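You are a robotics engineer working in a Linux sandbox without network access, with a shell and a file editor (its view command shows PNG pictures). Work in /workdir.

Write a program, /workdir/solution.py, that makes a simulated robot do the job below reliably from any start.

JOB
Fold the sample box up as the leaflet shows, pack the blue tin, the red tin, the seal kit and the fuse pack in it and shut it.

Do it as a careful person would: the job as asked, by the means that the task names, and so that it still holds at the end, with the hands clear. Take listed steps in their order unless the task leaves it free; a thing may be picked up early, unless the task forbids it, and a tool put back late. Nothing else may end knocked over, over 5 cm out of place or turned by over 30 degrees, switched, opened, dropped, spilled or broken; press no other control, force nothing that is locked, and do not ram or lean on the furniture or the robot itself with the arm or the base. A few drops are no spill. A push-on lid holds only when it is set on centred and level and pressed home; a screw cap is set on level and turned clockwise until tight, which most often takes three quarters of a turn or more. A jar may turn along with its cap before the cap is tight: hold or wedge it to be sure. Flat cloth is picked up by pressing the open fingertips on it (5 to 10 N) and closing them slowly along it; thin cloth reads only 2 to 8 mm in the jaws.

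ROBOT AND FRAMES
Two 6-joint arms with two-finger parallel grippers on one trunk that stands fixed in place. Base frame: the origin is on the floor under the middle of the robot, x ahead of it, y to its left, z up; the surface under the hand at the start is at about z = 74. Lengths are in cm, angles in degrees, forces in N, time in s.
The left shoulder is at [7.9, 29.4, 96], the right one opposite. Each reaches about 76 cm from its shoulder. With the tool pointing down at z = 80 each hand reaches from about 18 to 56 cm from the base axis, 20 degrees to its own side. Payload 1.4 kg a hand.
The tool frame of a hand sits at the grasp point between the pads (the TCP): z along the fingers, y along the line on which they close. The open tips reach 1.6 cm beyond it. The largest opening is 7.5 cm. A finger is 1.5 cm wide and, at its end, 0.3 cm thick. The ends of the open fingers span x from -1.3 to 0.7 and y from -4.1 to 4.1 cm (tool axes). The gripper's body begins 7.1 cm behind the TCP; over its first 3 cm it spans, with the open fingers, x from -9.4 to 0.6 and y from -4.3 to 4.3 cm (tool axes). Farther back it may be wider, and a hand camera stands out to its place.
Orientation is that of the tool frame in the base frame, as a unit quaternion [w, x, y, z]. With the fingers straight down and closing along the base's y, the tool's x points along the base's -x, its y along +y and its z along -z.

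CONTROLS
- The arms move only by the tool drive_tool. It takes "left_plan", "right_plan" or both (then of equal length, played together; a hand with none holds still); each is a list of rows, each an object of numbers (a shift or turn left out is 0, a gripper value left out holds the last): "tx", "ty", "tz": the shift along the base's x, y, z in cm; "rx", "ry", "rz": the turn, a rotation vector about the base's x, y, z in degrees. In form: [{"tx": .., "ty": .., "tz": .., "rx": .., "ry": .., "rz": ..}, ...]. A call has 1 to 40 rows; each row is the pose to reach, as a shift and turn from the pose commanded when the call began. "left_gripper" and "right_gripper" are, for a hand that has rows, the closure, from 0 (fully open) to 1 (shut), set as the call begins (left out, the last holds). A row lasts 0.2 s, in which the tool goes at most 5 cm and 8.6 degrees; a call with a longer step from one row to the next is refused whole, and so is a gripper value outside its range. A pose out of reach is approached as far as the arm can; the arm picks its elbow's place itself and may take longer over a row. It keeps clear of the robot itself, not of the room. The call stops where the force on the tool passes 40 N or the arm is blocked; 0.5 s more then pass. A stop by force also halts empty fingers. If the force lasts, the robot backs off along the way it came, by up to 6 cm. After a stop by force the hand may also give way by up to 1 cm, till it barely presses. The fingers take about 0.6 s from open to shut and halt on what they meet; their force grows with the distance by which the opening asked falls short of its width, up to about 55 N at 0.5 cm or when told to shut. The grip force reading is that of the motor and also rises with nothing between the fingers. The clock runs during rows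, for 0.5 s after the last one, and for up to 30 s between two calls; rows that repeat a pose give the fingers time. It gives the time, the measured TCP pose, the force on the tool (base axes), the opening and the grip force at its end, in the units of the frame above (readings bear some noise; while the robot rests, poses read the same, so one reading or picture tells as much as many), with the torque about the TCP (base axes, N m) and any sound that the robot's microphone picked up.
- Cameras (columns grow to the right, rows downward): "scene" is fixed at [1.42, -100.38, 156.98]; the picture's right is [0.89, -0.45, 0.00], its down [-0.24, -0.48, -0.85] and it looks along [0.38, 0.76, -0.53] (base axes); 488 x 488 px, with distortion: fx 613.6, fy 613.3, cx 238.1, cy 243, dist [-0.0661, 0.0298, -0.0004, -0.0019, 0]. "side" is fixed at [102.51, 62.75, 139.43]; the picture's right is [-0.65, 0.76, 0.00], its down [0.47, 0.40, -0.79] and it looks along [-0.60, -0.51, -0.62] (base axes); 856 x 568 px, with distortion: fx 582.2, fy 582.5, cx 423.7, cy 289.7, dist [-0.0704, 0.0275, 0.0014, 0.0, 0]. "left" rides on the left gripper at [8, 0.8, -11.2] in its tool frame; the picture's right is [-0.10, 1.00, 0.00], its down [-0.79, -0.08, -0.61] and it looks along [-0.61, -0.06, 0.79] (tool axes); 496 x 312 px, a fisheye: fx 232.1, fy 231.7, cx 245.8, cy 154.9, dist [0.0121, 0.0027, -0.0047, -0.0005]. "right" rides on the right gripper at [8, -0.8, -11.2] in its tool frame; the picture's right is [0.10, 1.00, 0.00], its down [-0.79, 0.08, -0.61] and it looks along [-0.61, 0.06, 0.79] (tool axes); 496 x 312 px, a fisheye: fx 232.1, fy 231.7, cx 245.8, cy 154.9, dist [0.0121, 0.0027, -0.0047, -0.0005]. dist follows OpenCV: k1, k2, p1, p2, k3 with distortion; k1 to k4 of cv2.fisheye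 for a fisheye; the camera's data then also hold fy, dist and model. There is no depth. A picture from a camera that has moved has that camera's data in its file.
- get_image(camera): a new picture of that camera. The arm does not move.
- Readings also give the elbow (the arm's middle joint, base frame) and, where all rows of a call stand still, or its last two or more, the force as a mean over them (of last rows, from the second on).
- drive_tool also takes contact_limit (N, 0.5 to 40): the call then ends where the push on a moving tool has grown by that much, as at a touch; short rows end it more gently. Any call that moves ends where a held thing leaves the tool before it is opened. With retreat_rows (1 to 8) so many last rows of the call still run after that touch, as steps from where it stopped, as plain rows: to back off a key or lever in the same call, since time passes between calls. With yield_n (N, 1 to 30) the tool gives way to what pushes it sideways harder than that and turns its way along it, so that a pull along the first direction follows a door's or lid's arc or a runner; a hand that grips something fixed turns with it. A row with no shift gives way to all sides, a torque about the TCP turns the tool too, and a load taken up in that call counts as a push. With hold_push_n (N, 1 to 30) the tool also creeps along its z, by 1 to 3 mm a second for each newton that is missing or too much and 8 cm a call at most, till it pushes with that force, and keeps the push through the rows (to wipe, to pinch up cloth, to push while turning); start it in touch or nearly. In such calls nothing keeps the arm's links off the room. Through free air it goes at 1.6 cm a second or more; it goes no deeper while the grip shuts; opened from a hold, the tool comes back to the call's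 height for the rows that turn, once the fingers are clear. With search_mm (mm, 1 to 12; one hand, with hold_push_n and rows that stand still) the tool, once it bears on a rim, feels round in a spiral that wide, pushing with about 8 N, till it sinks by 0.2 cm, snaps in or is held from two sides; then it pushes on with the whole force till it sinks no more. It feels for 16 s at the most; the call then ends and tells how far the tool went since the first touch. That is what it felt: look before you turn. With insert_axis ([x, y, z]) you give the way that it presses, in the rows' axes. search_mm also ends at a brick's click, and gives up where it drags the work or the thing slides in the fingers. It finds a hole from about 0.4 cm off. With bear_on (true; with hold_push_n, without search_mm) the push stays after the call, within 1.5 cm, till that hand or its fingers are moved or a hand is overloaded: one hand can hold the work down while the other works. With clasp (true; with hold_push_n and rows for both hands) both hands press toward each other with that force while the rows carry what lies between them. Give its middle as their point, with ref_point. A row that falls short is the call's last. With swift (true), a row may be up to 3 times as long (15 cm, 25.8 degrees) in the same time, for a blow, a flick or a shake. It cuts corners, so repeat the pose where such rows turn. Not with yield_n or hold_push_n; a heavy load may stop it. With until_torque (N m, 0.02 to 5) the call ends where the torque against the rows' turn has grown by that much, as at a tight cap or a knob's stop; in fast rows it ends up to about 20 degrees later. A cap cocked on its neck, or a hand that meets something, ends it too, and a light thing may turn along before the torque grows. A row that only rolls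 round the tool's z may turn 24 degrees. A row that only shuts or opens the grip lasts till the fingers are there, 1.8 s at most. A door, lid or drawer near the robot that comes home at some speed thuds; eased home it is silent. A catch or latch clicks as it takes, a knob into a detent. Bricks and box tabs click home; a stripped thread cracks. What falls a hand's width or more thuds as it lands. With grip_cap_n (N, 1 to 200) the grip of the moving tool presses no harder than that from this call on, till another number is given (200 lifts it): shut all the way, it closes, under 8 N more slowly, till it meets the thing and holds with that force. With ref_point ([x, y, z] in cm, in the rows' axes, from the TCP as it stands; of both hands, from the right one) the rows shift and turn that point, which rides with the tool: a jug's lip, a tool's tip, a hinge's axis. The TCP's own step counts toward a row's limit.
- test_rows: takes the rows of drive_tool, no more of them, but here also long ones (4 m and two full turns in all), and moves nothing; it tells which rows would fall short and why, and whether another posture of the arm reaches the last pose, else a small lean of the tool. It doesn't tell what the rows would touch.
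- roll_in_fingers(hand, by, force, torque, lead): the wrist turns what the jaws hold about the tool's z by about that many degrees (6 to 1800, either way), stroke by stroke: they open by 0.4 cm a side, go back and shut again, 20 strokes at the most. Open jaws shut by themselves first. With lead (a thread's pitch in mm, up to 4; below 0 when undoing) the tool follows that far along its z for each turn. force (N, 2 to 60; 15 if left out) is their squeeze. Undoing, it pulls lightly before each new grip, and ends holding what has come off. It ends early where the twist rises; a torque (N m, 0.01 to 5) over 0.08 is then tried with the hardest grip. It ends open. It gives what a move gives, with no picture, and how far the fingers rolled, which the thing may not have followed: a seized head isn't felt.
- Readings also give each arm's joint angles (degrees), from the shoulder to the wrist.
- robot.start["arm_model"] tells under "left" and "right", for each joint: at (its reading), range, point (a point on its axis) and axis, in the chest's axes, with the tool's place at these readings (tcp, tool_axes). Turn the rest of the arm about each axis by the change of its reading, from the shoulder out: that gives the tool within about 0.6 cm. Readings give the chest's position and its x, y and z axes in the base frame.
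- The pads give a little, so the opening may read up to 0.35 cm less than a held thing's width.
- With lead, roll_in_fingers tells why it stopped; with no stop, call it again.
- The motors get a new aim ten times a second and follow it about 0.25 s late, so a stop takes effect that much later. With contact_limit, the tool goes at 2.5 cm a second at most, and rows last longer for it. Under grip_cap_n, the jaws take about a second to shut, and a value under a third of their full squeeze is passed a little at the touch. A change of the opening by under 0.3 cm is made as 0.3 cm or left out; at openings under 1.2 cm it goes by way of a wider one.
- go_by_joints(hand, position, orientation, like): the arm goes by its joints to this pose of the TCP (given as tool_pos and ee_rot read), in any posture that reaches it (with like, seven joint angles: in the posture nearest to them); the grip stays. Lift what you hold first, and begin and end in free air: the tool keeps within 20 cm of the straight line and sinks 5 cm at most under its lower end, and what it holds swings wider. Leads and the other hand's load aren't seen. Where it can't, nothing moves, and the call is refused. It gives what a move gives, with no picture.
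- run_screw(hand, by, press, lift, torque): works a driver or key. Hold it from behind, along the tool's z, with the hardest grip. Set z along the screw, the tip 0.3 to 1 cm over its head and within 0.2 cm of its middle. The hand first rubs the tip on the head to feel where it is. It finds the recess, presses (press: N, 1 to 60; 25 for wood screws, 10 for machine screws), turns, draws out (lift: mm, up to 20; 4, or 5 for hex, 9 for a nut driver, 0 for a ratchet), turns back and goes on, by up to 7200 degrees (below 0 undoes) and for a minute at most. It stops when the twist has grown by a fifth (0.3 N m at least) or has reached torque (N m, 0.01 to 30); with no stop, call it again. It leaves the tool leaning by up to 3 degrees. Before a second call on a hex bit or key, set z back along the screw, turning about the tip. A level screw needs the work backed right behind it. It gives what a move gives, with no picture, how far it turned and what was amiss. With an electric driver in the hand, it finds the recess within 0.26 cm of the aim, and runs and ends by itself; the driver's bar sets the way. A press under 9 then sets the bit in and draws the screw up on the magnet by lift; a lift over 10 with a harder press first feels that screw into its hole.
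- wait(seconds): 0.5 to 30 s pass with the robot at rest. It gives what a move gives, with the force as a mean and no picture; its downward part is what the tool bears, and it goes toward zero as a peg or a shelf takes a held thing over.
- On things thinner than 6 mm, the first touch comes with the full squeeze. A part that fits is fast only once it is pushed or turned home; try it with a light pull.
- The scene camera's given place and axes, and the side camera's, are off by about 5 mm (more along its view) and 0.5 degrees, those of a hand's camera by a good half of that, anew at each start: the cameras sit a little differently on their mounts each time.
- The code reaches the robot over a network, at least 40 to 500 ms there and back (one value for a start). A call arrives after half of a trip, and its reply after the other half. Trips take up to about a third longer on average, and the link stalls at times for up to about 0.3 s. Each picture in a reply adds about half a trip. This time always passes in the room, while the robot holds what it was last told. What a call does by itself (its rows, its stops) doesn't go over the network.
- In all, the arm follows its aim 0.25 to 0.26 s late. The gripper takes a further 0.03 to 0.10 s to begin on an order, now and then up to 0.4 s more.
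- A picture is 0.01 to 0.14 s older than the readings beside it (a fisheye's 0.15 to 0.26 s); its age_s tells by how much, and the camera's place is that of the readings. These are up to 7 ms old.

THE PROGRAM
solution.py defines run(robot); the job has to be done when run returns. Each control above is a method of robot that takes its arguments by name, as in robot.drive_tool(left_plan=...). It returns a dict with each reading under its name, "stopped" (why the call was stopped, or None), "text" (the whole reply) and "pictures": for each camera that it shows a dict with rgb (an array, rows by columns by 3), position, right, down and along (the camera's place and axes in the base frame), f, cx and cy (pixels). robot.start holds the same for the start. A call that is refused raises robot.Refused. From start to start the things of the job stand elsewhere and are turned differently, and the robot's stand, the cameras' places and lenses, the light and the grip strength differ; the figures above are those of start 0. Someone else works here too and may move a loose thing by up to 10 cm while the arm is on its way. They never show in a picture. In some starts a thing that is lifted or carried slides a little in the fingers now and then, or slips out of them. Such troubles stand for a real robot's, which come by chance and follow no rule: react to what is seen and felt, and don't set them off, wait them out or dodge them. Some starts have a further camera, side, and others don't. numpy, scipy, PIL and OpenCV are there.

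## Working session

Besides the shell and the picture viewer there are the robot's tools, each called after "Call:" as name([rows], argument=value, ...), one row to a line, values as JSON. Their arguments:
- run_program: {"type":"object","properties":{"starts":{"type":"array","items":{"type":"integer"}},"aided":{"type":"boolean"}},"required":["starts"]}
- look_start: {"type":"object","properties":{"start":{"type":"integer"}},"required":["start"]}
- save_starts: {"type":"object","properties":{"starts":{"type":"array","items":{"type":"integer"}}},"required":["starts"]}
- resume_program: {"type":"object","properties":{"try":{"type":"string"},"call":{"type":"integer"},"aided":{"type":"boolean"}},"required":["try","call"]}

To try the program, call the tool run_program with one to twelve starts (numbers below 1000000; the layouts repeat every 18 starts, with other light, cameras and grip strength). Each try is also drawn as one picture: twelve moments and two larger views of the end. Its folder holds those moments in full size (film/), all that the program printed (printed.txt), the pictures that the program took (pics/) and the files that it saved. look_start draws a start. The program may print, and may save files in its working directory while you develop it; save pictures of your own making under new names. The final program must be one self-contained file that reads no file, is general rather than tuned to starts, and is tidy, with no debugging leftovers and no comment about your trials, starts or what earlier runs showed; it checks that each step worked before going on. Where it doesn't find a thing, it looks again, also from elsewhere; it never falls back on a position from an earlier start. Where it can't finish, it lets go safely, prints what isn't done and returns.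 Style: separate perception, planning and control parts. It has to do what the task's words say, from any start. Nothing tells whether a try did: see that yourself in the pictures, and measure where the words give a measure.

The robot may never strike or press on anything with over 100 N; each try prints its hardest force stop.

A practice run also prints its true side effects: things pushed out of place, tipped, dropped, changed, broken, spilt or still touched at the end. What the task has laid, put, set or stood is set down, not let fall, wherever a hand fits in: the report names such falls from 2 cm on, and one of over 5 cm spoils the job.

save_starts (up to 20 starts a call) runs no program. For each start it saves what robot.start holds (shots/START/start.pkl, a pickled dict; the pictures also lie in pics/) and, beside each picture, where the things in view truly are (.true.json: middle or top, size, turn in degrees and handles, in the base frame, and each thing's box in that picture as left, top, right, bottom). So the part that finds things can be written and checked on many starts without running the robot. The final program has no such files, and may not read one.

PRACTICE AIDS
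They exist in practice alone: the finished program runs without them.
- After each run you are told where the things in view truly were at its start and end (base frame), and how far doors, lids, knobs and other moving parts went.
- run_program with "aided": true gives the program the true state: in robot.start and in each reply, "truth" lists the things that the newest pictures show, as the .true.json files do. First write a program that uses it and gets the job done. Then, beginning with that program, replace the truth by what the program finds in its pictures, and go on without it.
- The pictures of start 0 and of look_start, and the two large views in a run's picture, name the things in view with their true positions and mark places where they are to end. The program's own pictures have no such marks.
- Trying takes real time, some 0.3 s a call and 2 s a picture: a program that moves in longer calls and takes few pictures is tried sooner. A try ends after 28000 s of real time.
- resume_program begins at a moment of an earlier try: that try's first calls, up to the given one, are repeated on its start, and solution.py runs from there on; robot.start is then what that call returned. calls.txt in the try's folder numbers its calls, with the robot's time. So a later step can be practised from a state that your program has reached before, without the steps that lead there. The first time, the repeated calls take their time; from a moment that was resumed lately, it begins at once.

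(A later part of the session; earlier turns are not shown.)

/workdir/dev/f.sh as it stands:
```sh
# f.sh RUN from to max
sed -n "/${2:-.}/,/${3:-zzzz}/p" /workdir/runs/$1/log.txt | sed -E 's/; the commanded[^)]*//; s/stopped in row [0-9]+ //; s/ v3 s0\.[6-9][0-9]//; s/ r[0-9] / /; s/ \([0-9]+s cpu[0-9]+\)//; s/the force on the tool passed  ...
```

Call:
run_program(starts=[1,2,3,5,6,7], aided=true)

```text
start 1: the program ran to its end; ended at 1164 s after 717 calls; force stops 0; side effects: none; picture: runs/110_start1/film.png
truly, at the start (base frame, cm): sample box middle [33.1, -12.1, 74.1], turned 4.0 degrees; blue tin middle [40.4, -39.5, 74.9], turned -31.0 degrees; sample box inside top [33.1, -11.9, 74.3], turned 4.0 degrees; red tin middle [28.9, -43.5, 74.9], turned 62.0 degrees; seal kit middle [54.9, 21.3, 74.9], turned 115.0 degrees; fuse pack middle [35.4, 30.8, 74.9], turned -142.0 degrees; sample box back wall middle [32.4, -0.4, 74.1], turned to -0.0 degrees (shut 90.0, open 0.0); sample box lid middle [31.7, 10.6, 74.1], turned to 0.0 degrees (shut 90.0, open 0.0); sample box left back ear middle [20.3, -1.3, 74.1], turned to 0.0 degrees (shut 90.0, open 0.0); sample box left lid wing middle [20.6, 10.3, 74.1], turned to 0.0 degrees (shut 90.0, open 0.0); sample box inner wall middle [34.2, -29.2, 74.1], turned to 0.0 degrees (shut 90.0, open 0.0); sample box wall top middle [34.0, -26.4, 74.1], turned to -0.0 degrees (shut 90.0, open 0.0); sample box front wall middle [33.8, -23.7, 74.1], turned to -0.0 degrees (shut 90.0, open 0.0); sample box left front ear middle [21.8, -24.5, 74.1], turned to -0.0 degrees (shut 90.0, open 0.0); sample box right lid wing middle [42.7, 11.7, 74.1], turned to 0.0 degrees (shut 90.0, open 0.0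); sample box right back ear middle [44.4, 0.3, 74.1], turned to 0.0 degrees (shut 90.0, open 0.0)
truly, at the end (base frame, cm): sample box middle [39.5, -4.9, 74.1], turned 3.0 degrees; blue tin middle [44.1, -8.4, 75.2], turned -179.0 degrees; sample box inside top [39.5, -4.8, 74.3], turned 3.0 degrees; red tin middle [35.6, -9.1, 75.2], turned -130.0 degrees; seal kit middle [43.8, -0.8, 75.2], turned 93.0 degrees; fuse pack middle [34.8, 42.3, 74.9], turned -126.0 degrees; sample box lid flap middle [37.8, 22.1, 89.1], turned to 55.8 degrees (shut 90.0, open 0.0); sample box left lid wing middle [29.0, 13.9, 83.5], turned to 87.7 degrees (shut 90.0, open 0.0); sample box lid middle [38.2, 15.4, 81.8], turned to 8.3 degrees (shut 90.0, open 0.0); sample box wall top middle [40.0, -13.8, 79.1], turned to 78.7 degrees (shut 90.0, open 0.0); sample box left front ear middle [33.2, -14.2, 76.7], turned to 89.6 degrees (shut 90.0, open 0.0); sample box right lid wing middle [47.4, 15.0, 83.5], turned to 91.0 degrees (shut 90.0, open 0.0); sample box front wall middle [40.0, -14.1, 76.6], turned to 89.5 degrees (shut 90.0, open 0.0); sample box inner wall middle [40.0, -13.4, 76.8], turned to 100.3 degrees (shut 90.0, open 0.0); sample box left side middle [29.8, -5.5, 76.6], turned to 88.7 degrees (shut 90.0, open 0.0); sample box back wall middle [38.8, 6.4, 75.4], turned to 29.1 degrees (shut 90.0, open 0.0)
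truly, parts that move: sample box back wall turns from 90 (shut) to 0 (open) degrees: -0 at the start, -2.8 to 90.5 on the way, 29.1 at the end; sample box lid turns from 90 (shut) to 0 (open) degrees: 0 at the start, -1.2 to 25.2 on the way, 8.3 at the end; sample box left back ear turns from 90 (shut) to 0 (open) degrees: 0 at the start, -13.3 to 161.1 on the way, 83.5 at the end; sample box left lid wing turns from 90 (shut) to 0 (open) degrees: 0 at the start, -0.7 to 152.5 on the way, 87.7 at the end; sample box inner wall turns from 90 (shut) to 0 (open) degrees: 0 at the start, 0 to 105.4 on the way, 100.3 at the end; sample box wall top turns from 90 (shut) to 0 (open) degrees: -0 at the start, -0.2 to 94.3 on the way, 78.7 at the end; sample box front wall turns from 90 (shut) to 0 (open) degrees: -0 at the start, -1 to 93.6 on the way, 89.5 at the end; sample box left front ear turns from 90 (shut) to 0 (open) degrees: -0 at the start, -13.3 to 160.2 on the way, 89.6 at the end
fold the front ears in: the far front ear does not stay in
roll the front wall over: the inner wall does not lie against the front wall
lock the tabs: a move was cut short (out of reach)
pack the fuse pack: the left hand finds no free way
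pack the fuse pack: the left hand finds no free way
pack the fuse pack: the left hand finds no free way
FAIL pack the fuse pack

start 2: the program ran to its end; ended at 1123 s after 696 calls; force stops 0; side effects: none; picture: runs/110_start2/film.png
truly, at the start (base frame, cm): sample box middle [44.0, -8.6, 74.1], turned -5.0 degrees; blue tin middle [42.9, -35.8, 74.9], turned 127.0 degrees; sample box inside top [44.0, -8.4, 74.3], turned -5.0 degrees; red tin middle [52.6, -48.8, 74.9], turned -90.0 degrees; seal kit middle [70.3, 23.3, 74.9], turned 12.0 degrees; fuse pack middle [45.9, 37.9, 74.9], turned 54.0 degrees; sample box left front ear middle [31.0, -19.3, 74.1], turned to -0.0 degrees (shut 90.0, open 0.0); sample box front wall middle [43.0, -20.2, 74.1], turned to -0.0 degrees (shut 90.0, open 0.0); sample box wall top middle [42.8, -22.9, 74.1], turned to -0.0 degrees (shut 90.0, open 0.0); sample box inner wall middle [42.6, -25.7, 74.1], turned to 0.0 degrees (shut 90.0, open 0.0); sample box left side middle [31.9, -7.6, 74.1], turned to 0.0 degrees (shut 90.0, open 0.0); sample box right front ear middle [55.1, -21.3, 74.1], turned to -0.0 degrees (shut 90.0, open 0.0); sample box left back ear middle [32.9, 4.0, 74.1], turned to 0.0 degrees (shut 90.0, open 0.0); sample box right side middle [56.1, -9.6, 74.1], turned to 0.0 degrees (shut 90.0, open 0.0); sample box back wall middle [45.0, 3.0, 74.1], turned to -0.0 degrees (shut 90.0, open 0.0); sample box lid flap middle [46.8, 24.7, 74.1], turned to 0.0 degrees (shut 90.0, open 0.0)
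truly, at the end (base frame, cm): sample box middle [39.5, -4.5, 74.1], turned 4.0 degrees; red tin middle [35.6, -8.3, 75.2], turned 122.0 degrees; sample box wall top middle [40.1, -13.3, 79.1], turned to 79.3 degrees (shut 90.0, open 0.0); sample box front wall middle [40.1, -13.6, 76.6], turned to 89.5 degrees (shut 90.0, open 0.0); sample box inner wall middle [40.0, -12.9, 76.8], turned to 99.7 degrees (shut 90.0, open 0.0); sample box lid flap middle [40.0, -12.4, 76.4], turned to 85.1 degrees (shut 90.0, open 0.0); sample box left side middle [29.8, -5.1, 76.6], turned to 89.7 degrees (shut 90.0, open 0.0); sample box left lid wing middle [30.2, -4.6, 76.8], turned to 87.9 degrees (shut 90.0, open 0.0); sample box lid middle [39.4, -3.7, 78.7], turned to 94.6 degrees (shut 90.0, open 0.0); sample box back wall middle [38.8, 4.8, 76.6], turned to 87.5 degrees (shut 90.0, open 0.0); sample box right side middle [49.1, -3.8, 76.6], turned to 89.7 degrees (shut 90.0, open 0.0); sample box right lid wing middle [48.6, -3.4, 76.8], turned to 90.0 degrees (shut 90.0, open 0.0)
truly, parts that move: sample box left front ear turns from 90 (shut) to 0 (open) degrees: -0 at the start, -22.1 to 160.5 on the way, 89.6 at the end; sample box front wall turns from 90 (shut) to 0 (open) degrees: -0 at the start, -1.7 to 92.8 on the way, 89.5 at the end; sample box wall top turns from 90 (shut) to 0 (open) degrees: -0 at the start, -0.1 to 98 on the way, 79.3 at the end; sample box inner wall turns from 90 (shut) to 0 (open) degrees: 0 at the start, 0 to 109 on the way, 99.7 at the end; sample box left side turns from 90 (shut) to 0 (open) degrees: 0 at the start, 0 to 144.1 on the way, 89.7 at the end; sample box right front ear turns from 90 (shut) to 0 (open) degrees: -0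 at the start, -12.4 to 156 on the way, 89.6 at the end; sample box left back ear turns from 90 (shut) to 0 (open) degrees: 0 at the start, -22 to 159.6 on the way, 89.4 at the end; sample box right side turns from 90 (shut) to 0 (open) degrees: 0 at the start, 0 to 141 on the way, 89.7 at the end

start 3: the program ran to its end; ended at 215 s after 135 calls; force stops 0; side effects: none; picture: runs/110_start3/film.png
truly, at the start (base frame, cm): sample box middle [31.2, 0.7, 74.1], turned -9.0 degrees; blue tin middle [50.9, -26.6, 74.9], turned -81.0 degrees; sample box inside top [31.2, 0.9, 74.3], turned -9.0 degrees; red tin middle [24.0, -24.6, 74.9], turned -21.0 degrees; seal kit middle [45.6, 41.1, 74.9], turned 118.0 degrees; fuse pack middle [32.9, 53.1, 74.9], turned 42.0 degrees; sample box front wall middle [29.4, -10.8, 74.1], turned to -0.0 degrees (shut 90.0, open 0.0); sample box wall top middle [28.9, -13.5, 74.1], turned to -0.0 degrees (shut 90.0, open 0.0); sample box inner wall middle [28.5, -16.2, 74.1], turned to 0.0 degrees (shut 90.0, open 0.0); sample box right front ear middle [41.3, -12.8, 74.1], turned to -0.0 degrees (shut 90.0, open 0.0); sample box right side middle [43.1, -1.2, 74.1], turned to 0.0 degrees (shut 90.0, open 0.0); sample box left front ear middle [17.4, -9.0, 74.1], turned to -0.0 degrees (shut 90.0, open 0.0); sample box left side middle [19.2, 2.6, 74.1], turned to 0.0 degrees (shut 90.0, open 0.0); sample box back wall middle [33.0, 12.2, 74.1], turned to -0.0 degrees (shut 90.0, open 0.0); sample box lid flap middle [36.3, 33.7, 74.1], turned to 0.0 degrees (shut 90.0, open 0.0); sample box right back ear middle [44.9, 10.3, 74.1], turned to 0.0 degrees (shut 90.0, open 0.0)
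truly, at the end (base frame, cm): sample box middle [31.2, 0.7, 74.1], turned -9.0 degrees; blue tin middle [50.9, -26.6, 74.9], turned -81.0 degrees; sample box inside top [31.2, 0.9, 74.3], turned -9.0 degrees; red tin middle [24.0, -24.6, 74.9], turned -21.0 degrees; seal kit middle [45.6, 41.1, 74.9], turned 118.0 degrees; fuse pack middle [32.9, 53.1, 74.9], turned 42.0 degrees; sample box lid flap middle [36.3, 33.7, 74.1], turned to 0.0 degrees (shut 90.0, open 0.0); sample box left lid wing middle [23.8, 25.2, 74.1], turned to 0.0 degrees (shut 90.0, open 0.0); sample box lid middle [34.7, 23.2, 74.1], turned to 0.0 degrees (shut 90.0, open 0.0); sample box right lid wing middle [45.7, 21.8, 74.1], turned to 0.0 degrees (shut 90.0, open 0.0); sample box inner wall middle [28.5, -16.2, 74.1], turned to 0.0 degrees (shut 90.0, open 0.0); sample box wall top middle [28.9, -13.5, 74.1], turned to -0.0 degrees (shut 90.0, open 0.0); sample box back wall middle [33.0, 12.2, 74.1], turned to -0.0 degrees (shut 90.0, open 0.0); sample box left back ear middle [21.0, 14.0, 74.1], turned to 0.0 degrees (shut 90.0, open 0.0); sample box front wall middle [29.4, -10.8, 74.1], turned to -0.0 degrees (shut 90.0, open 0.0); sample box right front ear middle [41.3, -12.8, 74.1], turned to -0.0 degrees (shut 90.0, open 0.0)
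truly, parts that move: sample box front wall turns from 90 (shut) to 0 (open) degrees: -0 at the start, -0 to -0 on the way, -0 at the end; sample box wall top turns from 90 (shut) to 0 (open) degrees: -0 at the start, -0 to -0 on the way, -0 at the end; sample box inner wall turns from 90 (shut) to 0 (open) degrees: 0 at the start, 0 to 0 on the way, 0 at the end; sample box right front ear turns from 90 (shut) to 0 (open) degrees: -0 at the start, -0 to -0 on the way, -0 at the end; sample box right side turns from 90 (shut) to 0 (open) degrees: 0 at the start, 0 to 0 on the way, 0 at the end; sample box left front ear turns from 90 (shut) to 0 (open) degrees: -0 at the start, -0 to -0 on the way, -0 at the end; sample box left side turns from 90 (shut) to 0 (open) degrees: 0 at the start, 0 to 0 on the way, 0 at the end; sample box back wall turns from 90 (shut) to 0 (open) degrees: -0 at the start, -0 to -0 on the way, -0 at the end
find the box: the left hand does not see the flat box well
find the box: the left hand does not see the flat box well
find the box: the left hand does not see the flat box well
FAIL find the box

start 5: the program ran to its end; ended at 1286 s after 743 calls; force stops 0; side effects: none; picture: runs/110_start5/film.png
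truly, at the start (base frame, cm): sample box middle [45.0, 7.1, 74.1], turned -4.0 degrees; blue tin middle [54.8, -21.1, 74.9], turned 52.0 degrees; sample box inside top [45.1, 7.2, 74.3], turned -4.0 degrees; red tin middle [27.6, -34.6, 74.9], turned -11.0 degrees; seal kit middle [62.6, 45.1, 74.9], turned -60.0 degrees; fuse pack middle [38.7, 50.0, 74.9], turned 84.0 degrees; sample box left lid wing middle [35.8, 30.9, 74.1], turned to 0.0 degrees (shut 90.0, open 0.0); sample box lid flap middle [47.6, 40.3, 74.1], turned to 0.0 degrees (shut 90.0, open 0.0); sample box lid middle [46.8, 29.7, 74.1], turned to 0.0 degrees (shut 90.0, open 0.0); sample box left back ear middle [33.9, 19.5, 74.1], turned to 0.0 degrees (shut 90.0, open 0.0); sample box inner wall middle [43.7, -10.0, 74.1], turned to 0.0 degrees (shut 90.0, open 0.0); sample box wall top middle [43.9, -7.3, 74.1], turned to -0.0 degrees (shut 90.0, open 0.0)
truly, at the end (base frame, cm): sample box middle [38.1, -5.5, 74.1], turned 3.0 degrees; blue tin middle [42.7, -9.3, 75.2], turned -125.0 degrees; sample box inside top [38.1, -5.4, 74.3], turned 3.0 degrees; red tin middle [34.2, -9.5, 75.2], turned 22.0 degrees; seal kit middle [42.6, -1.0, 75.2], turned -87.0 degrees; fuse pack middle [33.8, -0.8, 75.2], turned -87.0 degrees; sample box wall top middle [38.5, -14.4, 79.1], turned to 77.8 degrees (shut 90.0, open 0.0); sample box front wall middle [38.5, -14.7, 76.6], turned to 89.6 degrees (shut 90.0, open 0.0); sample box inner wall middle [38.5, -14.0, 76.8], turned to 101.2 degrees (shut 90.0, open 0.0); sample box lid flap middle [38.5, -13.5, 76.4], turned to 85.1 degrees (shut 90.0, open 0.0); sample box left side middle [28.4, -6.0, 76.6], turned to 89.7 degrees (shut 90.0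, open 0.0); sample box left lid wing middle [28.8, -5.5, 76.8], turned to 88.9 degrees (shut 90.0, open 0.0); sample box lid middle [38.1, -4.8, 78.7], turned to 94.6 degrees (shut 90.0, open 0.0); sample box left back ear middle [30.8, 3.0, 76.6], turned to 89.4 degrees (shut 90.0, open 0.0); sample box back wall middle [37.7, 3.7, 76.6], turned to 87.5 degrees (shut 90.0, open 0.0); sample box right side middle [47.7, -5.1, 76.6], turned to 89.7 degrees (shut 90.0, open 0.0)
truly, parts that move: sample box left lid wing turns from 90 (shut) to 0 (open) degrees: 0 at the start, 0 to 154 on the way, 88.9 at the end; sample box lid flap turns from 90 (shut) to 0 (open) degrees: 0 at the start, -25.6 to 100.5 on the way, 85.1 at the end; sample box lid turns from 90 (shut) to 0 (open) degrees: 0 at the start, -1.2 to 94.7 on the way, 94.6 at the end; sample box left back ear turns from 90 (shut) to 0 (open) degrees: 0 at the start, -17.3 to 160.1 on the way, 89.4 at the end; sample box inner wall turns from 90 (shut) to 0 (open) degrees: 0 at the start, 0 to 110.8 on the way, 101.2 at the end; sample box wall top turns from 90 (shut) to 0 (open) degrees: -0 at the start, -0.1 to 91.6 on the way, 77.8 at the end; sample box left front ear turns from 90 (shut) to 0 (open) degrees: -0 at the start, -17.3 to 160.3 on the way, 89.6 at the end; sample box front wall turns from 90 (shut) to 0 (open) degrees: -0 at the start, -0.5 to 94.2 on the way, 89.6 at the end
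fold the front ears in: the far front ear does not stay in
roll the front wall over: the inner wall does not lie against the front wall

start 6: the program ran to its end; ended at 965 s after 555 calls; force stops 0; side effects: none; picture: runs/110_start6/film.png
truly, at the start (base frame, cm): sample box middle [39.1, -6.4, 74.1], turned 10.0 degrees; blue tin middle [49.8, -34.0, 74.9], turned -15.0 degrees; sample box inside top [39.0, -6.2, 74.3], turned 10.0 degrees; red tin middle [41.3, -41.3, 74.9], turned -170.0 degrees; seal kit middle [56.4, 25.5, 74.9], turned 14.0 degrees; fuse pack middle [43.1, 35.6, 74.9], turned 116.0 degrees; sample box inner wall middle [41.9, -23.3, 74.1], turned to 0.0 degrees (shut 90.0, open 0.0); sample box back wall middle [37.1, 5.1, 74.1], turned to -0.0 degrees (shut 90.0, open 0.0); sample box lid middle [35.3, 16.0, 74.1], turned to 0.0 degrees (shut 90.0, open 0.0); sample box wall top middle [41.4, -20.6, 74.1], turned to -0.0 degrees (shut 90.0, open 0.0); sample box left lid wing middle [24.3, 14.5, 74.1], turned to 0.0 degrees (shut 90.0, open 0.0); sample box front wall middle [41.0, -17.9, 74.1], turned to -0.0 degrees (shut 90.0, open 0.0); sample box left back ear middle [25.2, 3.0, 74.1], turned to 0.0 degrees (shut 90.0, open 0.0); sample box left front ear middle [29.1, -20.0, 74.1], turned to -0.0 degrees (shut 90.0, open 0.0); sample box right lid wing middle [46.2, 18.2, 74.1], turned to 0.0 degrees (shut 90.0, open 0.0); sample box lid flap middle [33.5, 26.5, 74.1], turned to 0.0 degrees (shut 90.0, open 0.0)
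truly, at the end (base frame, cm): sample box middle [41.9, -7.5, 74.1], turned 22.0 degrees; blue tin middle [49.8, -34.0, 74.9], turned -15.0 degrees; sample box inside top [41.8, -7.3, 74.3], turned 22.0 degrees; red tin middle [41.3, -41.3, 74.9], turned -170.0 degrees; seal kit middle [49.9, 46.4, 74.9], turned 39.0 degrees; fuse pack middle [35.7, 42.0, 74.9], turned 129.0 degrees; sample box lid flap middle [31.8, 17.6, 90.4], turned to -8.1 degrees (shut 90.0, open 0.0); sample box left front ear middle [38.9, -18.2, 76.7], turned to 89.6 degrees (shut 90.0, open 0.0); sample box wall top middle [45.2, -15.7, 79.1], turned to 78.6 degrees (shut 90.0, open 0.0); sample box right lid wing middle [43.6, 12.8, 84.7], turned to 90.6 degrees (shut 90.0, open 0.0); sample box lid middle [34.7, 10.4, 83.2], turned to 8.0 degrees (shut 90.0, open 0.0); sample box front wall middle [45.3, -16.0, 76.6], turned to 89.5 degrees (shut 90.0, open 0.0); sample box inner wall middle [45.1, -15.4, 76.8], turned to 100.4 degrees (shut 90.0, open 0.0); sample box left side middle [32.9, -11.1, 76.6], turned to 88.7 degrees (shut 90.0, open 0.0); sample box left lid wing middle [25.8, 5.7, 84.6], turned to 64.3 degrees (shut 90.0, open 0.0); sample box left back ear middle [32.0, -1.7, 76.7], turned to 84.1 degrees (shut 90.0, open 0.0)
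truly, parts that move: sample box inner wall turns from 90 (shut) to 0 (open) degrees: 0 at the start, 0 to 109.2 on the way, 100.4 at the end; sample box back wall turns from 90 (shut) to 0 (open) degrees: -0 at the start, -1.9 to 90.5 on the way, 37.2 at the end; sample box lid turns from 90 (shut) to 0 (open) degrees: 0 at the start, -1.3 to 26.2 on the way, 8 at the end; sample box wall top turns from 90 (shut) to 0 (open) degrees: -0 at the start, -0.2 to 96.4 on the way, 78.6 at the end; sample box left lid wing turns from 90 (shut) to 0 (open) degrees: 0 at the start, 0 to 121.3 on the way, 64.3 at the end; sample box front wall turns from 90 (shut) to 0 (open) degrees: -0 at the start, -1.4 to 93.2 on the way, 89.5 at the end; sample box left back ear turns from 90 (shut) to 0 (open) degrees: 0 at the start, -12.6 to 160 on the way, 84.1 at the end; sample box left front ear turns from 90 (shut) to 0 (open) degrees: -0 at the start, -12.6 to 160.3 on the way, 89.6 at the end
bend the near wing: a move was cut short (out of reach)
bend the near wing: the left hand finds no free way
bend the near wing: the left hand finds no free way
FAIL bend the near wing

start 7: the program ran to its end; ended at 974 s after 574 calls; force stops 0; side effects: none; picture: runs/110_start7/film.png
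truly, at the start (base frame, cm): sample box middle [45.2, 0.2, 74.1], turned 32.0 degrees; blue tin middle [62.4, -24.5, 74.9], turned 136.0 degrees; sample box inside top [45.1, 0.4, 74.3], turned 32.0 degrees; red tin middle [34.6, -23.5, 74.9], turned 161.0 degrees; seal kit middle [59.5, 39.1, 74.9], turned -148.0 degrees; fuse pack middle [45.8, 37.1, 74.9], turned 11.0 degrees; sample box lid middle [33.1, 19.5, 74.1], turned to -0.0 degrees (shut 90.0, open 0.0); sample box right lid wing middle [42.3, 25.7, 74.1], turned to 0.0 degrees (shut 90.0, open 0.0); sample box back wall middle [39.0, 10.1, 74.1], turned to -0.0 degrees (shut 90.0, open 0.0); sample box lid flap middle [27.4, 28.5, 74.1], turned to 0.0 degrees (shut 90.0, open 0.0); sample box left lid wing middle [23.5, 13.8, 74.1], turned to 0.0 degrees (shut 90.0, open 0.0); sample box left side middle [34.9, -6.2, 74.1], turned to 0.0 degrees (shut 90.0, open 0.0); sample box left front ear middle [41.2, -16.1, 74.1], turned to -0.0 degrees (shut 90.0, open 0.0); sample box right back ear middle [49.3, 16.5, 74.1], turned to 0.0 degrees (shut 90.0, open 0.0); sample box left back ear middle [28.8, 3.6, 74.1], turned to 0.0 degrees (shut 90.0, open 0.0); sample box front wall middle [51.4, -9.6, 74.1], turned to -0.0 degrees (shut 90.0, open 0.0)
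truly, at the end (base frame, cm): sample box middle [43.7, -10.3, 74.1], turned 22.0 degrees; blue tin middle [62.4, -24.5, 74.9], turned 136.0 degrees; sample box inside top [43.7, -10.1, 74.3], turned 22.0 degrees; red tin middle [35.4, -34.7, 74.9], turned 138.0 degrees; seal kit middle [59.5, 39.1, 74.9], turned -148.0 degrees; fuse pack middle [46.3, 40.7, 74.9], turned 14.0 degrees; sample box lid flap middle [33.1, 15.5, 89.5], turned to -7.7 degrees (shut 90.0, open 0.0); sample box left front ear middle [40.8, -21.5, 76.8], turned to 82.0 degrees (shut 90.0, open 0.0); sample box inner wall middle [48.0, -20.6, 78.7], turned to 71.3 degrees (shut 90.0, open 0.0); sample box wall top middle [48.8, -22.5, 77.3], turned to 46.1 degrees (shut 90.0, open 0.0); sample box left side middle [34.6, -14.0, 76.6], turned to 85.6 degrees (shut 90.0, open 0.0); sample box front wall middle [48.0, -20.6, 75.6], turned to 34.9 degrees (shut 90.0, open 0.0); sample box right lid wing middle [45.2, 10.5, 84.3], turned to 89.7 degrees (shut 90.0, open 0.0); sample box lid middle [36.2, 7.9, 82.7], turned to 6.5 degrees (shut 90.0, open 0.0); sample box right front ear middle [53.9, -16.3, 76.9], turned to 78.8 degrees (shut 90.0, open 0.0); sample box left lid wing middle [27.6, 3.3, 84.2], turned to 73.0 degrees (shut 90.0, open 0.0)
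truly, parts that move: sample box lid turns from 90 (shut) to 0 (open) degrees: -0 at the start, -1.5 to 25.7 on the way, 6.5 at the end; sample box right lid wing turns from 90 (shut) to 0 (open) degrees: 0 at the start, 0 to 155.7 on the way, 89.7 at the end; sample box back wall turns from 90 (shut) to 0 (open) degrees: -0 at the start, -3.2 to 90.5 on the way, 36.3 at the end; sample box lid flap turns from 90 (shut) to 0 (open) degrees: 0 at the start, -19.6 to 0.4 on the way, -7.7 at the end; sample box left lid wing turns from 90 (shut) to 0 (open) degrees: 0 at the start, 0 to 134 on the way, 73 at the end; sample box left side turns from 90 (shut) to 0 (open) degrees: 0 at the start, 0 to 144 on the way, 85.6 at the end; sample box left front ear turns from 90 (shut) to 0 (open) degrees: -0 at the start, -21.8 to 160.2 on the way, 82 at the end; sample box right back ear turns from 90 (shut) to 0 (open) degrees: 0 at the start, -13 to 159.4 on the way, 83.3 at the end
bend the near wing: a move was cut short (out of reach)
bend the near wing: the front wall is not between the fingers
bend the near wing: the front wall is not between the fingers
FAIL bend the near wing
```

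```bash
cd /workdir; for s in 6 7; do echo "--- $s"; sh dev/f.sh 110_start$s "== ck11" zzz 22 190; done; echo; sh dev/f.sh 110_start1 "== ck17" zzz 14 190; sh dev/f.sh 110_start3 . zzz 14 190
```

```text
--- 6
== ck11 n446 t781 raise the lid (38.4,-6.8,6) f90 t80 i101 back 90 lid 10 fs 89 ffe 90 fbe 90 ns 89 nfe 90 nbe 85
 look 457 e(0.5,0.6,1) at(41.9,-7.5,22) back 37/90 fw 1/0
 462 l [6.5 20.1 14.8] d[-0.2 0.5 -0.2] F[-3 0 -4] g0.21 back 90 lid 15 flap -20 fw 157
 look 472 e(0.4,0.5,1) at(42.1,-7.8,22) back 32/90 fw 87/91
== ck12 n472 t832 bend the far wing (42.1,-7.8,22) f90 t80 i101 back 90 lid 6 flap -8 fs 89 ffe 90 fbe 84 fw 91 ns 89 nfe 90 nbe 84
 look 483 v4 s0.62 e(0.4,0.8,1) at(41.8,-7.2,22) back 35/38 nw 4/0
 TEXT 486 862.8 ['left SHORT: row 19 (row 19: joint 4 at its end (1 is at the shoulder); short by 0.4 cm and 7.0 degrees)']
 anchor 487 left 1.0s [0.1 -0 -0 ] 
PRINT 487 bend the near wing:  (out of reach) (42.0,-6.9,21,t29) f90 t80 i101 back 38 lid 11 flap -8 fs 89 ffe 90 fbe 84 fw 91 ns 89 nfe 90 nbe 84 nw 121
 right r [-2.3 -9.1 2.1] d[0 0.4 -0.3] F[2 -1 -2] g0.86 x 42
 look 500 e(0.9,0.8,1) at(42.4,-7.7,22) back 35/38 nw 64/64
 look 503 v1 s0.70 e(0.6,0.5,0) at(42.4,-7.7,22)
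 TEST left hand would fall short: row 26, 27, 28, 29, 30, 31, 32 (row 26: joint 4 at its end (1 is at the shoulder); short by 0.7 cm and 1.0 degrees; no clear posture reaches the last pose f
 TEST left hand would fall short: row 28, 29, 30, 31, 32 (row 28: joint 4 at its end (1 is at the shoulder); short by 0.7 cm and 1.0 degrees; no clear posture reaches the last pose from here
 TEST left hand would fall short: row 29, 30, 31, 32, 33 (row 29: joint 4 at its end (1 is at the shoulder); short by 0.7 cm and 2.0 degrees; no clear posture reaches the last pose from here
 TEST left hand would fall short: row 30, 31, 32, 33, 34 (row 30: joint 4 at its end (1 is at the shoulder); short by 1.4 cm and 1.0 degrees; no clear posture reaches the last pose from here
 TEST left hand would fall short: row 30, 31, 32, 33, 34, 35, 36 (row 30: joint 4 at its end (1 is at the shoulder); short by 1.0 cm and 2.0 degrees; no clear posture reaches the last pose f
 TEST left hand would fall short: row 27, 28, 29, 30, 31, 32, 33, 34 (row 27: joint 4 at its end (1 is at the shoulder); short by 0.7 cm and 1.0 degrees; no clear posture reaches the last po
 TEST left hand would fall short: row 29, 30, 31, 32, 33 (row 29: joint 4 at its end (1 is at the shoulder); short by 1.4 cm and 1.0 degrees; no clear posture reaches the last pose from here
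 TEST left hand would fall short: row 30, 31, 32, 33, 34, 35, 36, 37, 38 (row 30: joint 4 at its end (1 is at the shoulder); short by 0.7 cm and 1.0 degrees; no clear posture reaches the las
PRINT 517 bend the near wing: the left hand finds no free way (41.8,-7.2,22,t29) f90 t79 i101 back 38 lid 9 flap -8 fs 89 ffe 90 fbe 84 fw 91 ns 89 nfe 90 nbe 84 nw 64
 right r [-2.2 -9.3 2.2] d[0.1 0.1 -0.1] F[-2 0 -2] g0.86 x 42
--- 7
== ck11 n491 t831 raise the lid (39.0,-6.7,6) f90 t74 i106 back 90 lid 10 fs 89 ffe 90 fbe 90 ns 89 nfe 90 nbe 84
 look 502 e(1.1,0.6,1) at(42.5,-7.4,22) back 37/90 fw 0/0
 507 l [6 20.6 13.9] d[-0.2 0.8 -0.5] F[-3 0 -4] g0.23 back 90 lid 14 flap -20 fw 156
 look 517 e(1.0,0.5,0) at(42.7,-7.9,21) back 34/90 fw 89/90
== ck12 n517 t878 bend the far wing (42.7,-7.9,21) f90 t73 i108 back 90 lid 5 flap -8 fs 89 ffe 90 fbe 84 fw 90 ns 89 nfe 90 nbe 84
 look 527 e(0.9,0.8,0) at(42.3,-7.1,22) back 34/38 nw 2/0
 TEXT 531 908.0 ['left SHORT: row 1 (row 1: joint 4 at its end (1 is at the shoulder); short by 0.4 cm and 7.0 degrees)']
 anchor 532 left 1.0s [0.1 -0.1 0 ] 
PRINT 532 bend the near wing:  (out of reach) (42.4,-6.4,20,t30) f90 t72 i108 back 38 lid 11 flap -10 fs 89 ffe 90 fbe 84 fw 90 ns 89 nfe 90 nbe 84 nw 134
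 right r [-3 -9.3 2.3] d[-0.2 0.5 -0.4] F[1 -2 -2] g0.87 x 42
 look 545 e(1.5,0.6,1) at(43.7,-10.1,23) back 33/35 nw 68/73
 look 550 v3 s0.39 e(1.4,1.1,1) at(43.7,-10.1,23)
PRINT 552 bend the near wing: the front wall is not between the fingers (44.0,-10.9,23) f56 t44 i77 back 36 lid 7 flap -8 fs 90 ffe 88 fbe 86 fw 90 ns 90 nfe 88 nbe 86 nw 73
 right r [-2.9 -8.5 4.8] d[0.1 0.6 2.8] F[2 -2 -11] g0.00 x 44
 look 559 e(1.4,0.7,1) at(44.0,-10.9,23) back 32/36 nw 68/73
 look 564 v3 s0.37 e(1.4,3.1,0) at(44.0,-10.9,23)
PRINT 566 bend the near wing: the front wall is not between the fingers (43.7,-10.3,22) f19 t49 i78 back 36 lid 7 flap -8 fs 86 ffe 79 fbe 83 fw 90 ns 86 nfe 82 nbe 84 nw 73
 right r [-2.6 -13.3 3.1] d[0.1 -0.6 1.1] F[2 1 -3] g0.00 x 44
FAIL 12 bend the near wing n 570 Trouble('gave up') (43.7,-10.3,22) f35 t46 i71 back 36 lid 6 flap -8 fs 83 ffe 79 fbe 83 fw 90 ns 86 nfe 82 nbe 84 nw 73
[]

== ck17 n672 t1082 pack the seal kit (39.5,-4.9,3) f90 t79 i100 back 29 lid 8 flap 56 fs 89 ffe 90 fbe 82 fw 91 ns 89 nfe 90 nbe 84 nw 88
 close True fuse pack [33.9 42.2] e[0.8 -0.3] 1
 pick fuse pack ('left', 237, 0, 3.9)
PRINT 678 pack the fuse pack: the left hand finds no free way (39.5,-4.9,3) f90 t79 i100 back 29 lid 8 flap 56 fs 89 ffe 90 fbe 82 fw 91 ns 89 nfe 90 nbe 84 nw 88
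 left l [-4 46.5 5.9] d[-0.2 0 -0.4] F[0 0 2] g3.90 x 40
 set fuse pack [34 42] e[0.7 0.1] 0
 look 686 v1 s0.88 e(1.2,0.7,0) at(39.5,-4.9,3)
 close True fuse pack [33.8 42.3] e[0.9 -0.2] 2
 pick fuse pack ('left', 236, 0, 3.92)
PRINT 692 pack the fuse pack: the left hand finds no free way (39.5,-4.9,3) f90 t79 i100 back 29 lid 8 flap 56 fs 89 ffe 90 fbe 82 fw 91 ns 89 nfe 90 nbe 84 nw 88
 left l [-4.1 46.6 6 ] d[-0.2 0.1 -0.3] F[0 1 2] g3.92 x 40
 set fuse pack [34 42] e[0.7 0.2] 1
 close True fuse pack [33.9 42.4] e[0.8 -0.2] 2
 pick fuse pack ('left', 234, 0, 3.92)
PRINT 47 find the box: the left hand does not see the flat box well (31.2,0.7,-9) 
PRINT 89 find the box: the left hand does not see the flat box well (31.2,0.7,-9) 
PRINT 131 find the box: the left hand does not see the flat box well (31.2,0.7,-9) 
FAIL 0 find the box n 131 Trouble('gave up') (31.2,0.7,-9) 
[]
```

```bash
cd /workdir; sh dev/f.sh 110_start7 "== ck8" "== ck10" 45 150; grep -h "heard" runs/110_start[1256]/log.txt | cut -c1-150
```

```text
== ck8 n389 t609 raise the front wall (35.3,-2.6,-2) f47 t1 i1 fs 81 ffe 82 fbe 83 ns 86 nfe 84 nbe 84
 396 r [-2.5 -11.7 6.3] d[-0.1 0.2 0.2] F[2 2 0] g5.86 f90 t4 i3 ffe 90 nfe 90 fs 80
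 397 r [-2.5 -10.9 6.6] d[-0.1 0.4 0.2] F[0 5 0] g5.86 f92 t12 i9 ffe 98 nfe 105 fs 80
 398 r [-2.4 -10.1 6.3] d[-0 0.2 0.4] F[0 5 -4] g5.86 f93 t20 i12 ffe 105 nfe 118 fs 80
 399 r [-2.4 -9.1 5.3] d[-0 0.3 0.3] F[6 3 -7] g5.92 f92 t42 i12 ffe 104 nfe 113 fs 80
 400 r [-2.6 -13.6 7.2] d[-0.2 -0.1 -0.2] F[-3 -1 2] g5.86 f74 t22 i3 ffe 86 nfe 87 fs 80
 401 r [-2.6 -10.9 6.4] d[-0.2 -1.1 -0.2] F[4 6 -4] g5.86 f91 t30 i5 ffe 95 nfe 97 fs 80
 402 r [-2.5 -10 5.5] d[-0.2 -1.2 0.5] F[0 3 -9] g5.89 f92 t45 i14 ffe 99 nfe 102 fs 80
 403 r [-2.5 -9.8 4.5] d[-0.2 -1.2 0.9] F[3 3 -15] g5.89 f91 t39 i52 ffe 97 nfe 100 fs 81
 404 r [-2.6 -9.8 4.2] d[-0.2 -1.1 1.6] F[3 4 -19] g5.89 f91 t40 i58 ffe 97 nfe 99 fs 82
 405 r [-2.5 -9.5 4.5] d[-0.2 -1.1 2.1] F[3 6 -16] g5.02 f91 t38 i74 ffe 95 nfe 96 fs 83
 406 r [-2.3 -9.3 2.9] d[0.1 -0.3 0.5] F[1 -2 -9] g5.05 f90 t41 i95 ffe 92 nfe 92 fs 85
 407 r [-2.4 -8.4 1.1] d[-0 -0.1 -0.4] F[5 1 -3] g4.21 f88 t39 i104 ffe 89 nfe 89 fs 86
 408 r [-2.3 -8.4 0.8] d[0.1 0.8 -0.6] F[-3 -6 0] g2.87 f89 t38 i114 ffe 90 nfe 90 fs 86
 409 r [-2.3 -8.7 0.8] d[0 0.5 -0.6] F[0 -3 5] g2.17 f90 t42 i119 ffe 90 nfe 90 fs 87
 410 r [-2.3 -9.3 0.7] d[0.1 -0 -0.7] F[0 -1 2] g0.84 f91 t55 i124 ffe 90 nfe 90 fs 87
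== ck9 n410 t643 roll the front wall over (35.3,-2.7,-2) f91 t55 i124 fs 87 ffe 90 fbe 83 ns 87 nfe 90 nbe 84
 411 r [-2.3 -8.9 0.8] d[0 0.4 0.1] F[0 0 0] g1.86 f90 t48 i119
 412 r [-2.3 -8.9 1.1] d[0 0.3 -0.8] F[-1 -3 4] g1.80 f90 t47 i120
 413 r [-2.3 -9.4 1.1] d[0 -0.1 -0.8] F[-1 -1 0] g0.84 f91 t58 i122
 414 r [-2.3 -9.2 0.8] d[0.1 -0.1 -0.5] F[2 -14 -23] g0.84 f90 t59 i120
 415 r [-2.3 -9.2 0.8] d[0.1 -0.1 -0.5] F[1 -14 -24] g0.84 f90 t60 i120
 416 r [-2.3 -9.2 0.8] d[0.1 -0.1 -0.5] F[1 -14 -22] g0.84 f90 t60 i120
 417 r [-2.3 -9.3 0.8] d[0.1 -0.1 -0.5] F[0 -15 -24] g0.84 f90 t60 i119
 418 r [-2.3 -9.3 0.8] d[0.1 -0.1 -0.5] F[1 -15 -23] g0.84 f90 t60 i119
 419 r [-2.3 -9.2 0.8] d[0.1 -0.2 -0.5] F[1 -14 -23] g0.84 f90 t60 i119
 420 r [-2.3 -9.2 0.8] d[0.1 -0.2 -0.5] F[1 -14 -23] g0.84 f90 t60 i119
 421 r [-2.3 -9.2 0.8] d[0.1 -0.2 -0.5] F[1 -15 -23] g0.84 f90 t61 i119
 422 r [-2.3 -9.3 0.8] d[0.1 -0.2 -0.5] F[1 -14 -23] g0.84 f90 t61 i119
 423 r [-2.4 -9.2 1.1] d[-0 -0.1 -0.3] F[1 2 -2] g0.84 f90 t61 i119
 424 r [-2.4 -8.9 1.1] d[0 0.3 0.1] F[4 3 -1] g1.71 f90 t53 i116
 425 r [-2.4 -8.9 1.3] d[0 0.1 -0.6] F[0 0 3] g1.74 f90 t52 i116
 426 r [-2.4 -9.3 1.4] d[0 -0.3 -0.5] F[1 0 0] g0.84 f91 t58 i122
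 427 r [-2.5 -9.4 0.8] d[-0.1 -0.4 -0.5] F[2 -14 -27] g0.84 f90 t60 i120
 428 r [-2.5 -9.3 0.8] d[-0.1 -0.4 -0.5] F[1 -14 -27] g0.84 f90 t60 i120
 429 r [-2.5 -9.3 0.8] d[-0.1 -0.4 -0.5] F[2 -14 -26] g0.84 f90 t60 i120
 430 r [-2.5 -9.3 0.8] d[-0.1 -0.4 -0.5] F[1 -14 -27] g0.84 f90 t60 i119
 431 r [-2.5 -9.3 0.8] d[-0.1 -0.4 -0.5] F[1 -14 -26] g0.84 f90 t60 i119
 432 r [-2.5 -9.3 0.8] d[-0.1 -0.4 -0.5] F[1 -15 -26] g0.84 f90 t60 i119
 433 r [-2.5 -9.3 0.8] d[-0.1 -0.4 -0.5] F[1 -14 -26] g0.84 f90 t60 i119
 434 r [-2.5 -9.4 0.8] d[-0.1 -0.4 -0.5] F[0 -14 -27] g0.84 f90 t61 i119
 435 r [-2.5 -9.4 0.8] d[-0.1 -0.5 -0.5] F[1 -14 -26] g0.84 f90 t61 i119
 436 r [-2.3 -9.2 1.3] d[0.1 -0.3 -0.1] F[1 1 -5] g0.84 f90 t60 i119
 437 r [-2.3 -9 1.3] d[0 0.2 0.1] F[-1 -2 -1] g1.86 f90 t54 i114
 438 r [-2.3 -8.9 1.6] d[0.1 -0 -0.3] F[-2 -1 2] g1.80 f90 t52 i115
 TEXT 468 729.8 ['heard: click, click']
 TEXT 438 650.8 ['heard: click, click']
 TEXT 483 789.0 ['heard: click, click']
 TEXT 403 699.4 ['heard: click, click']
```

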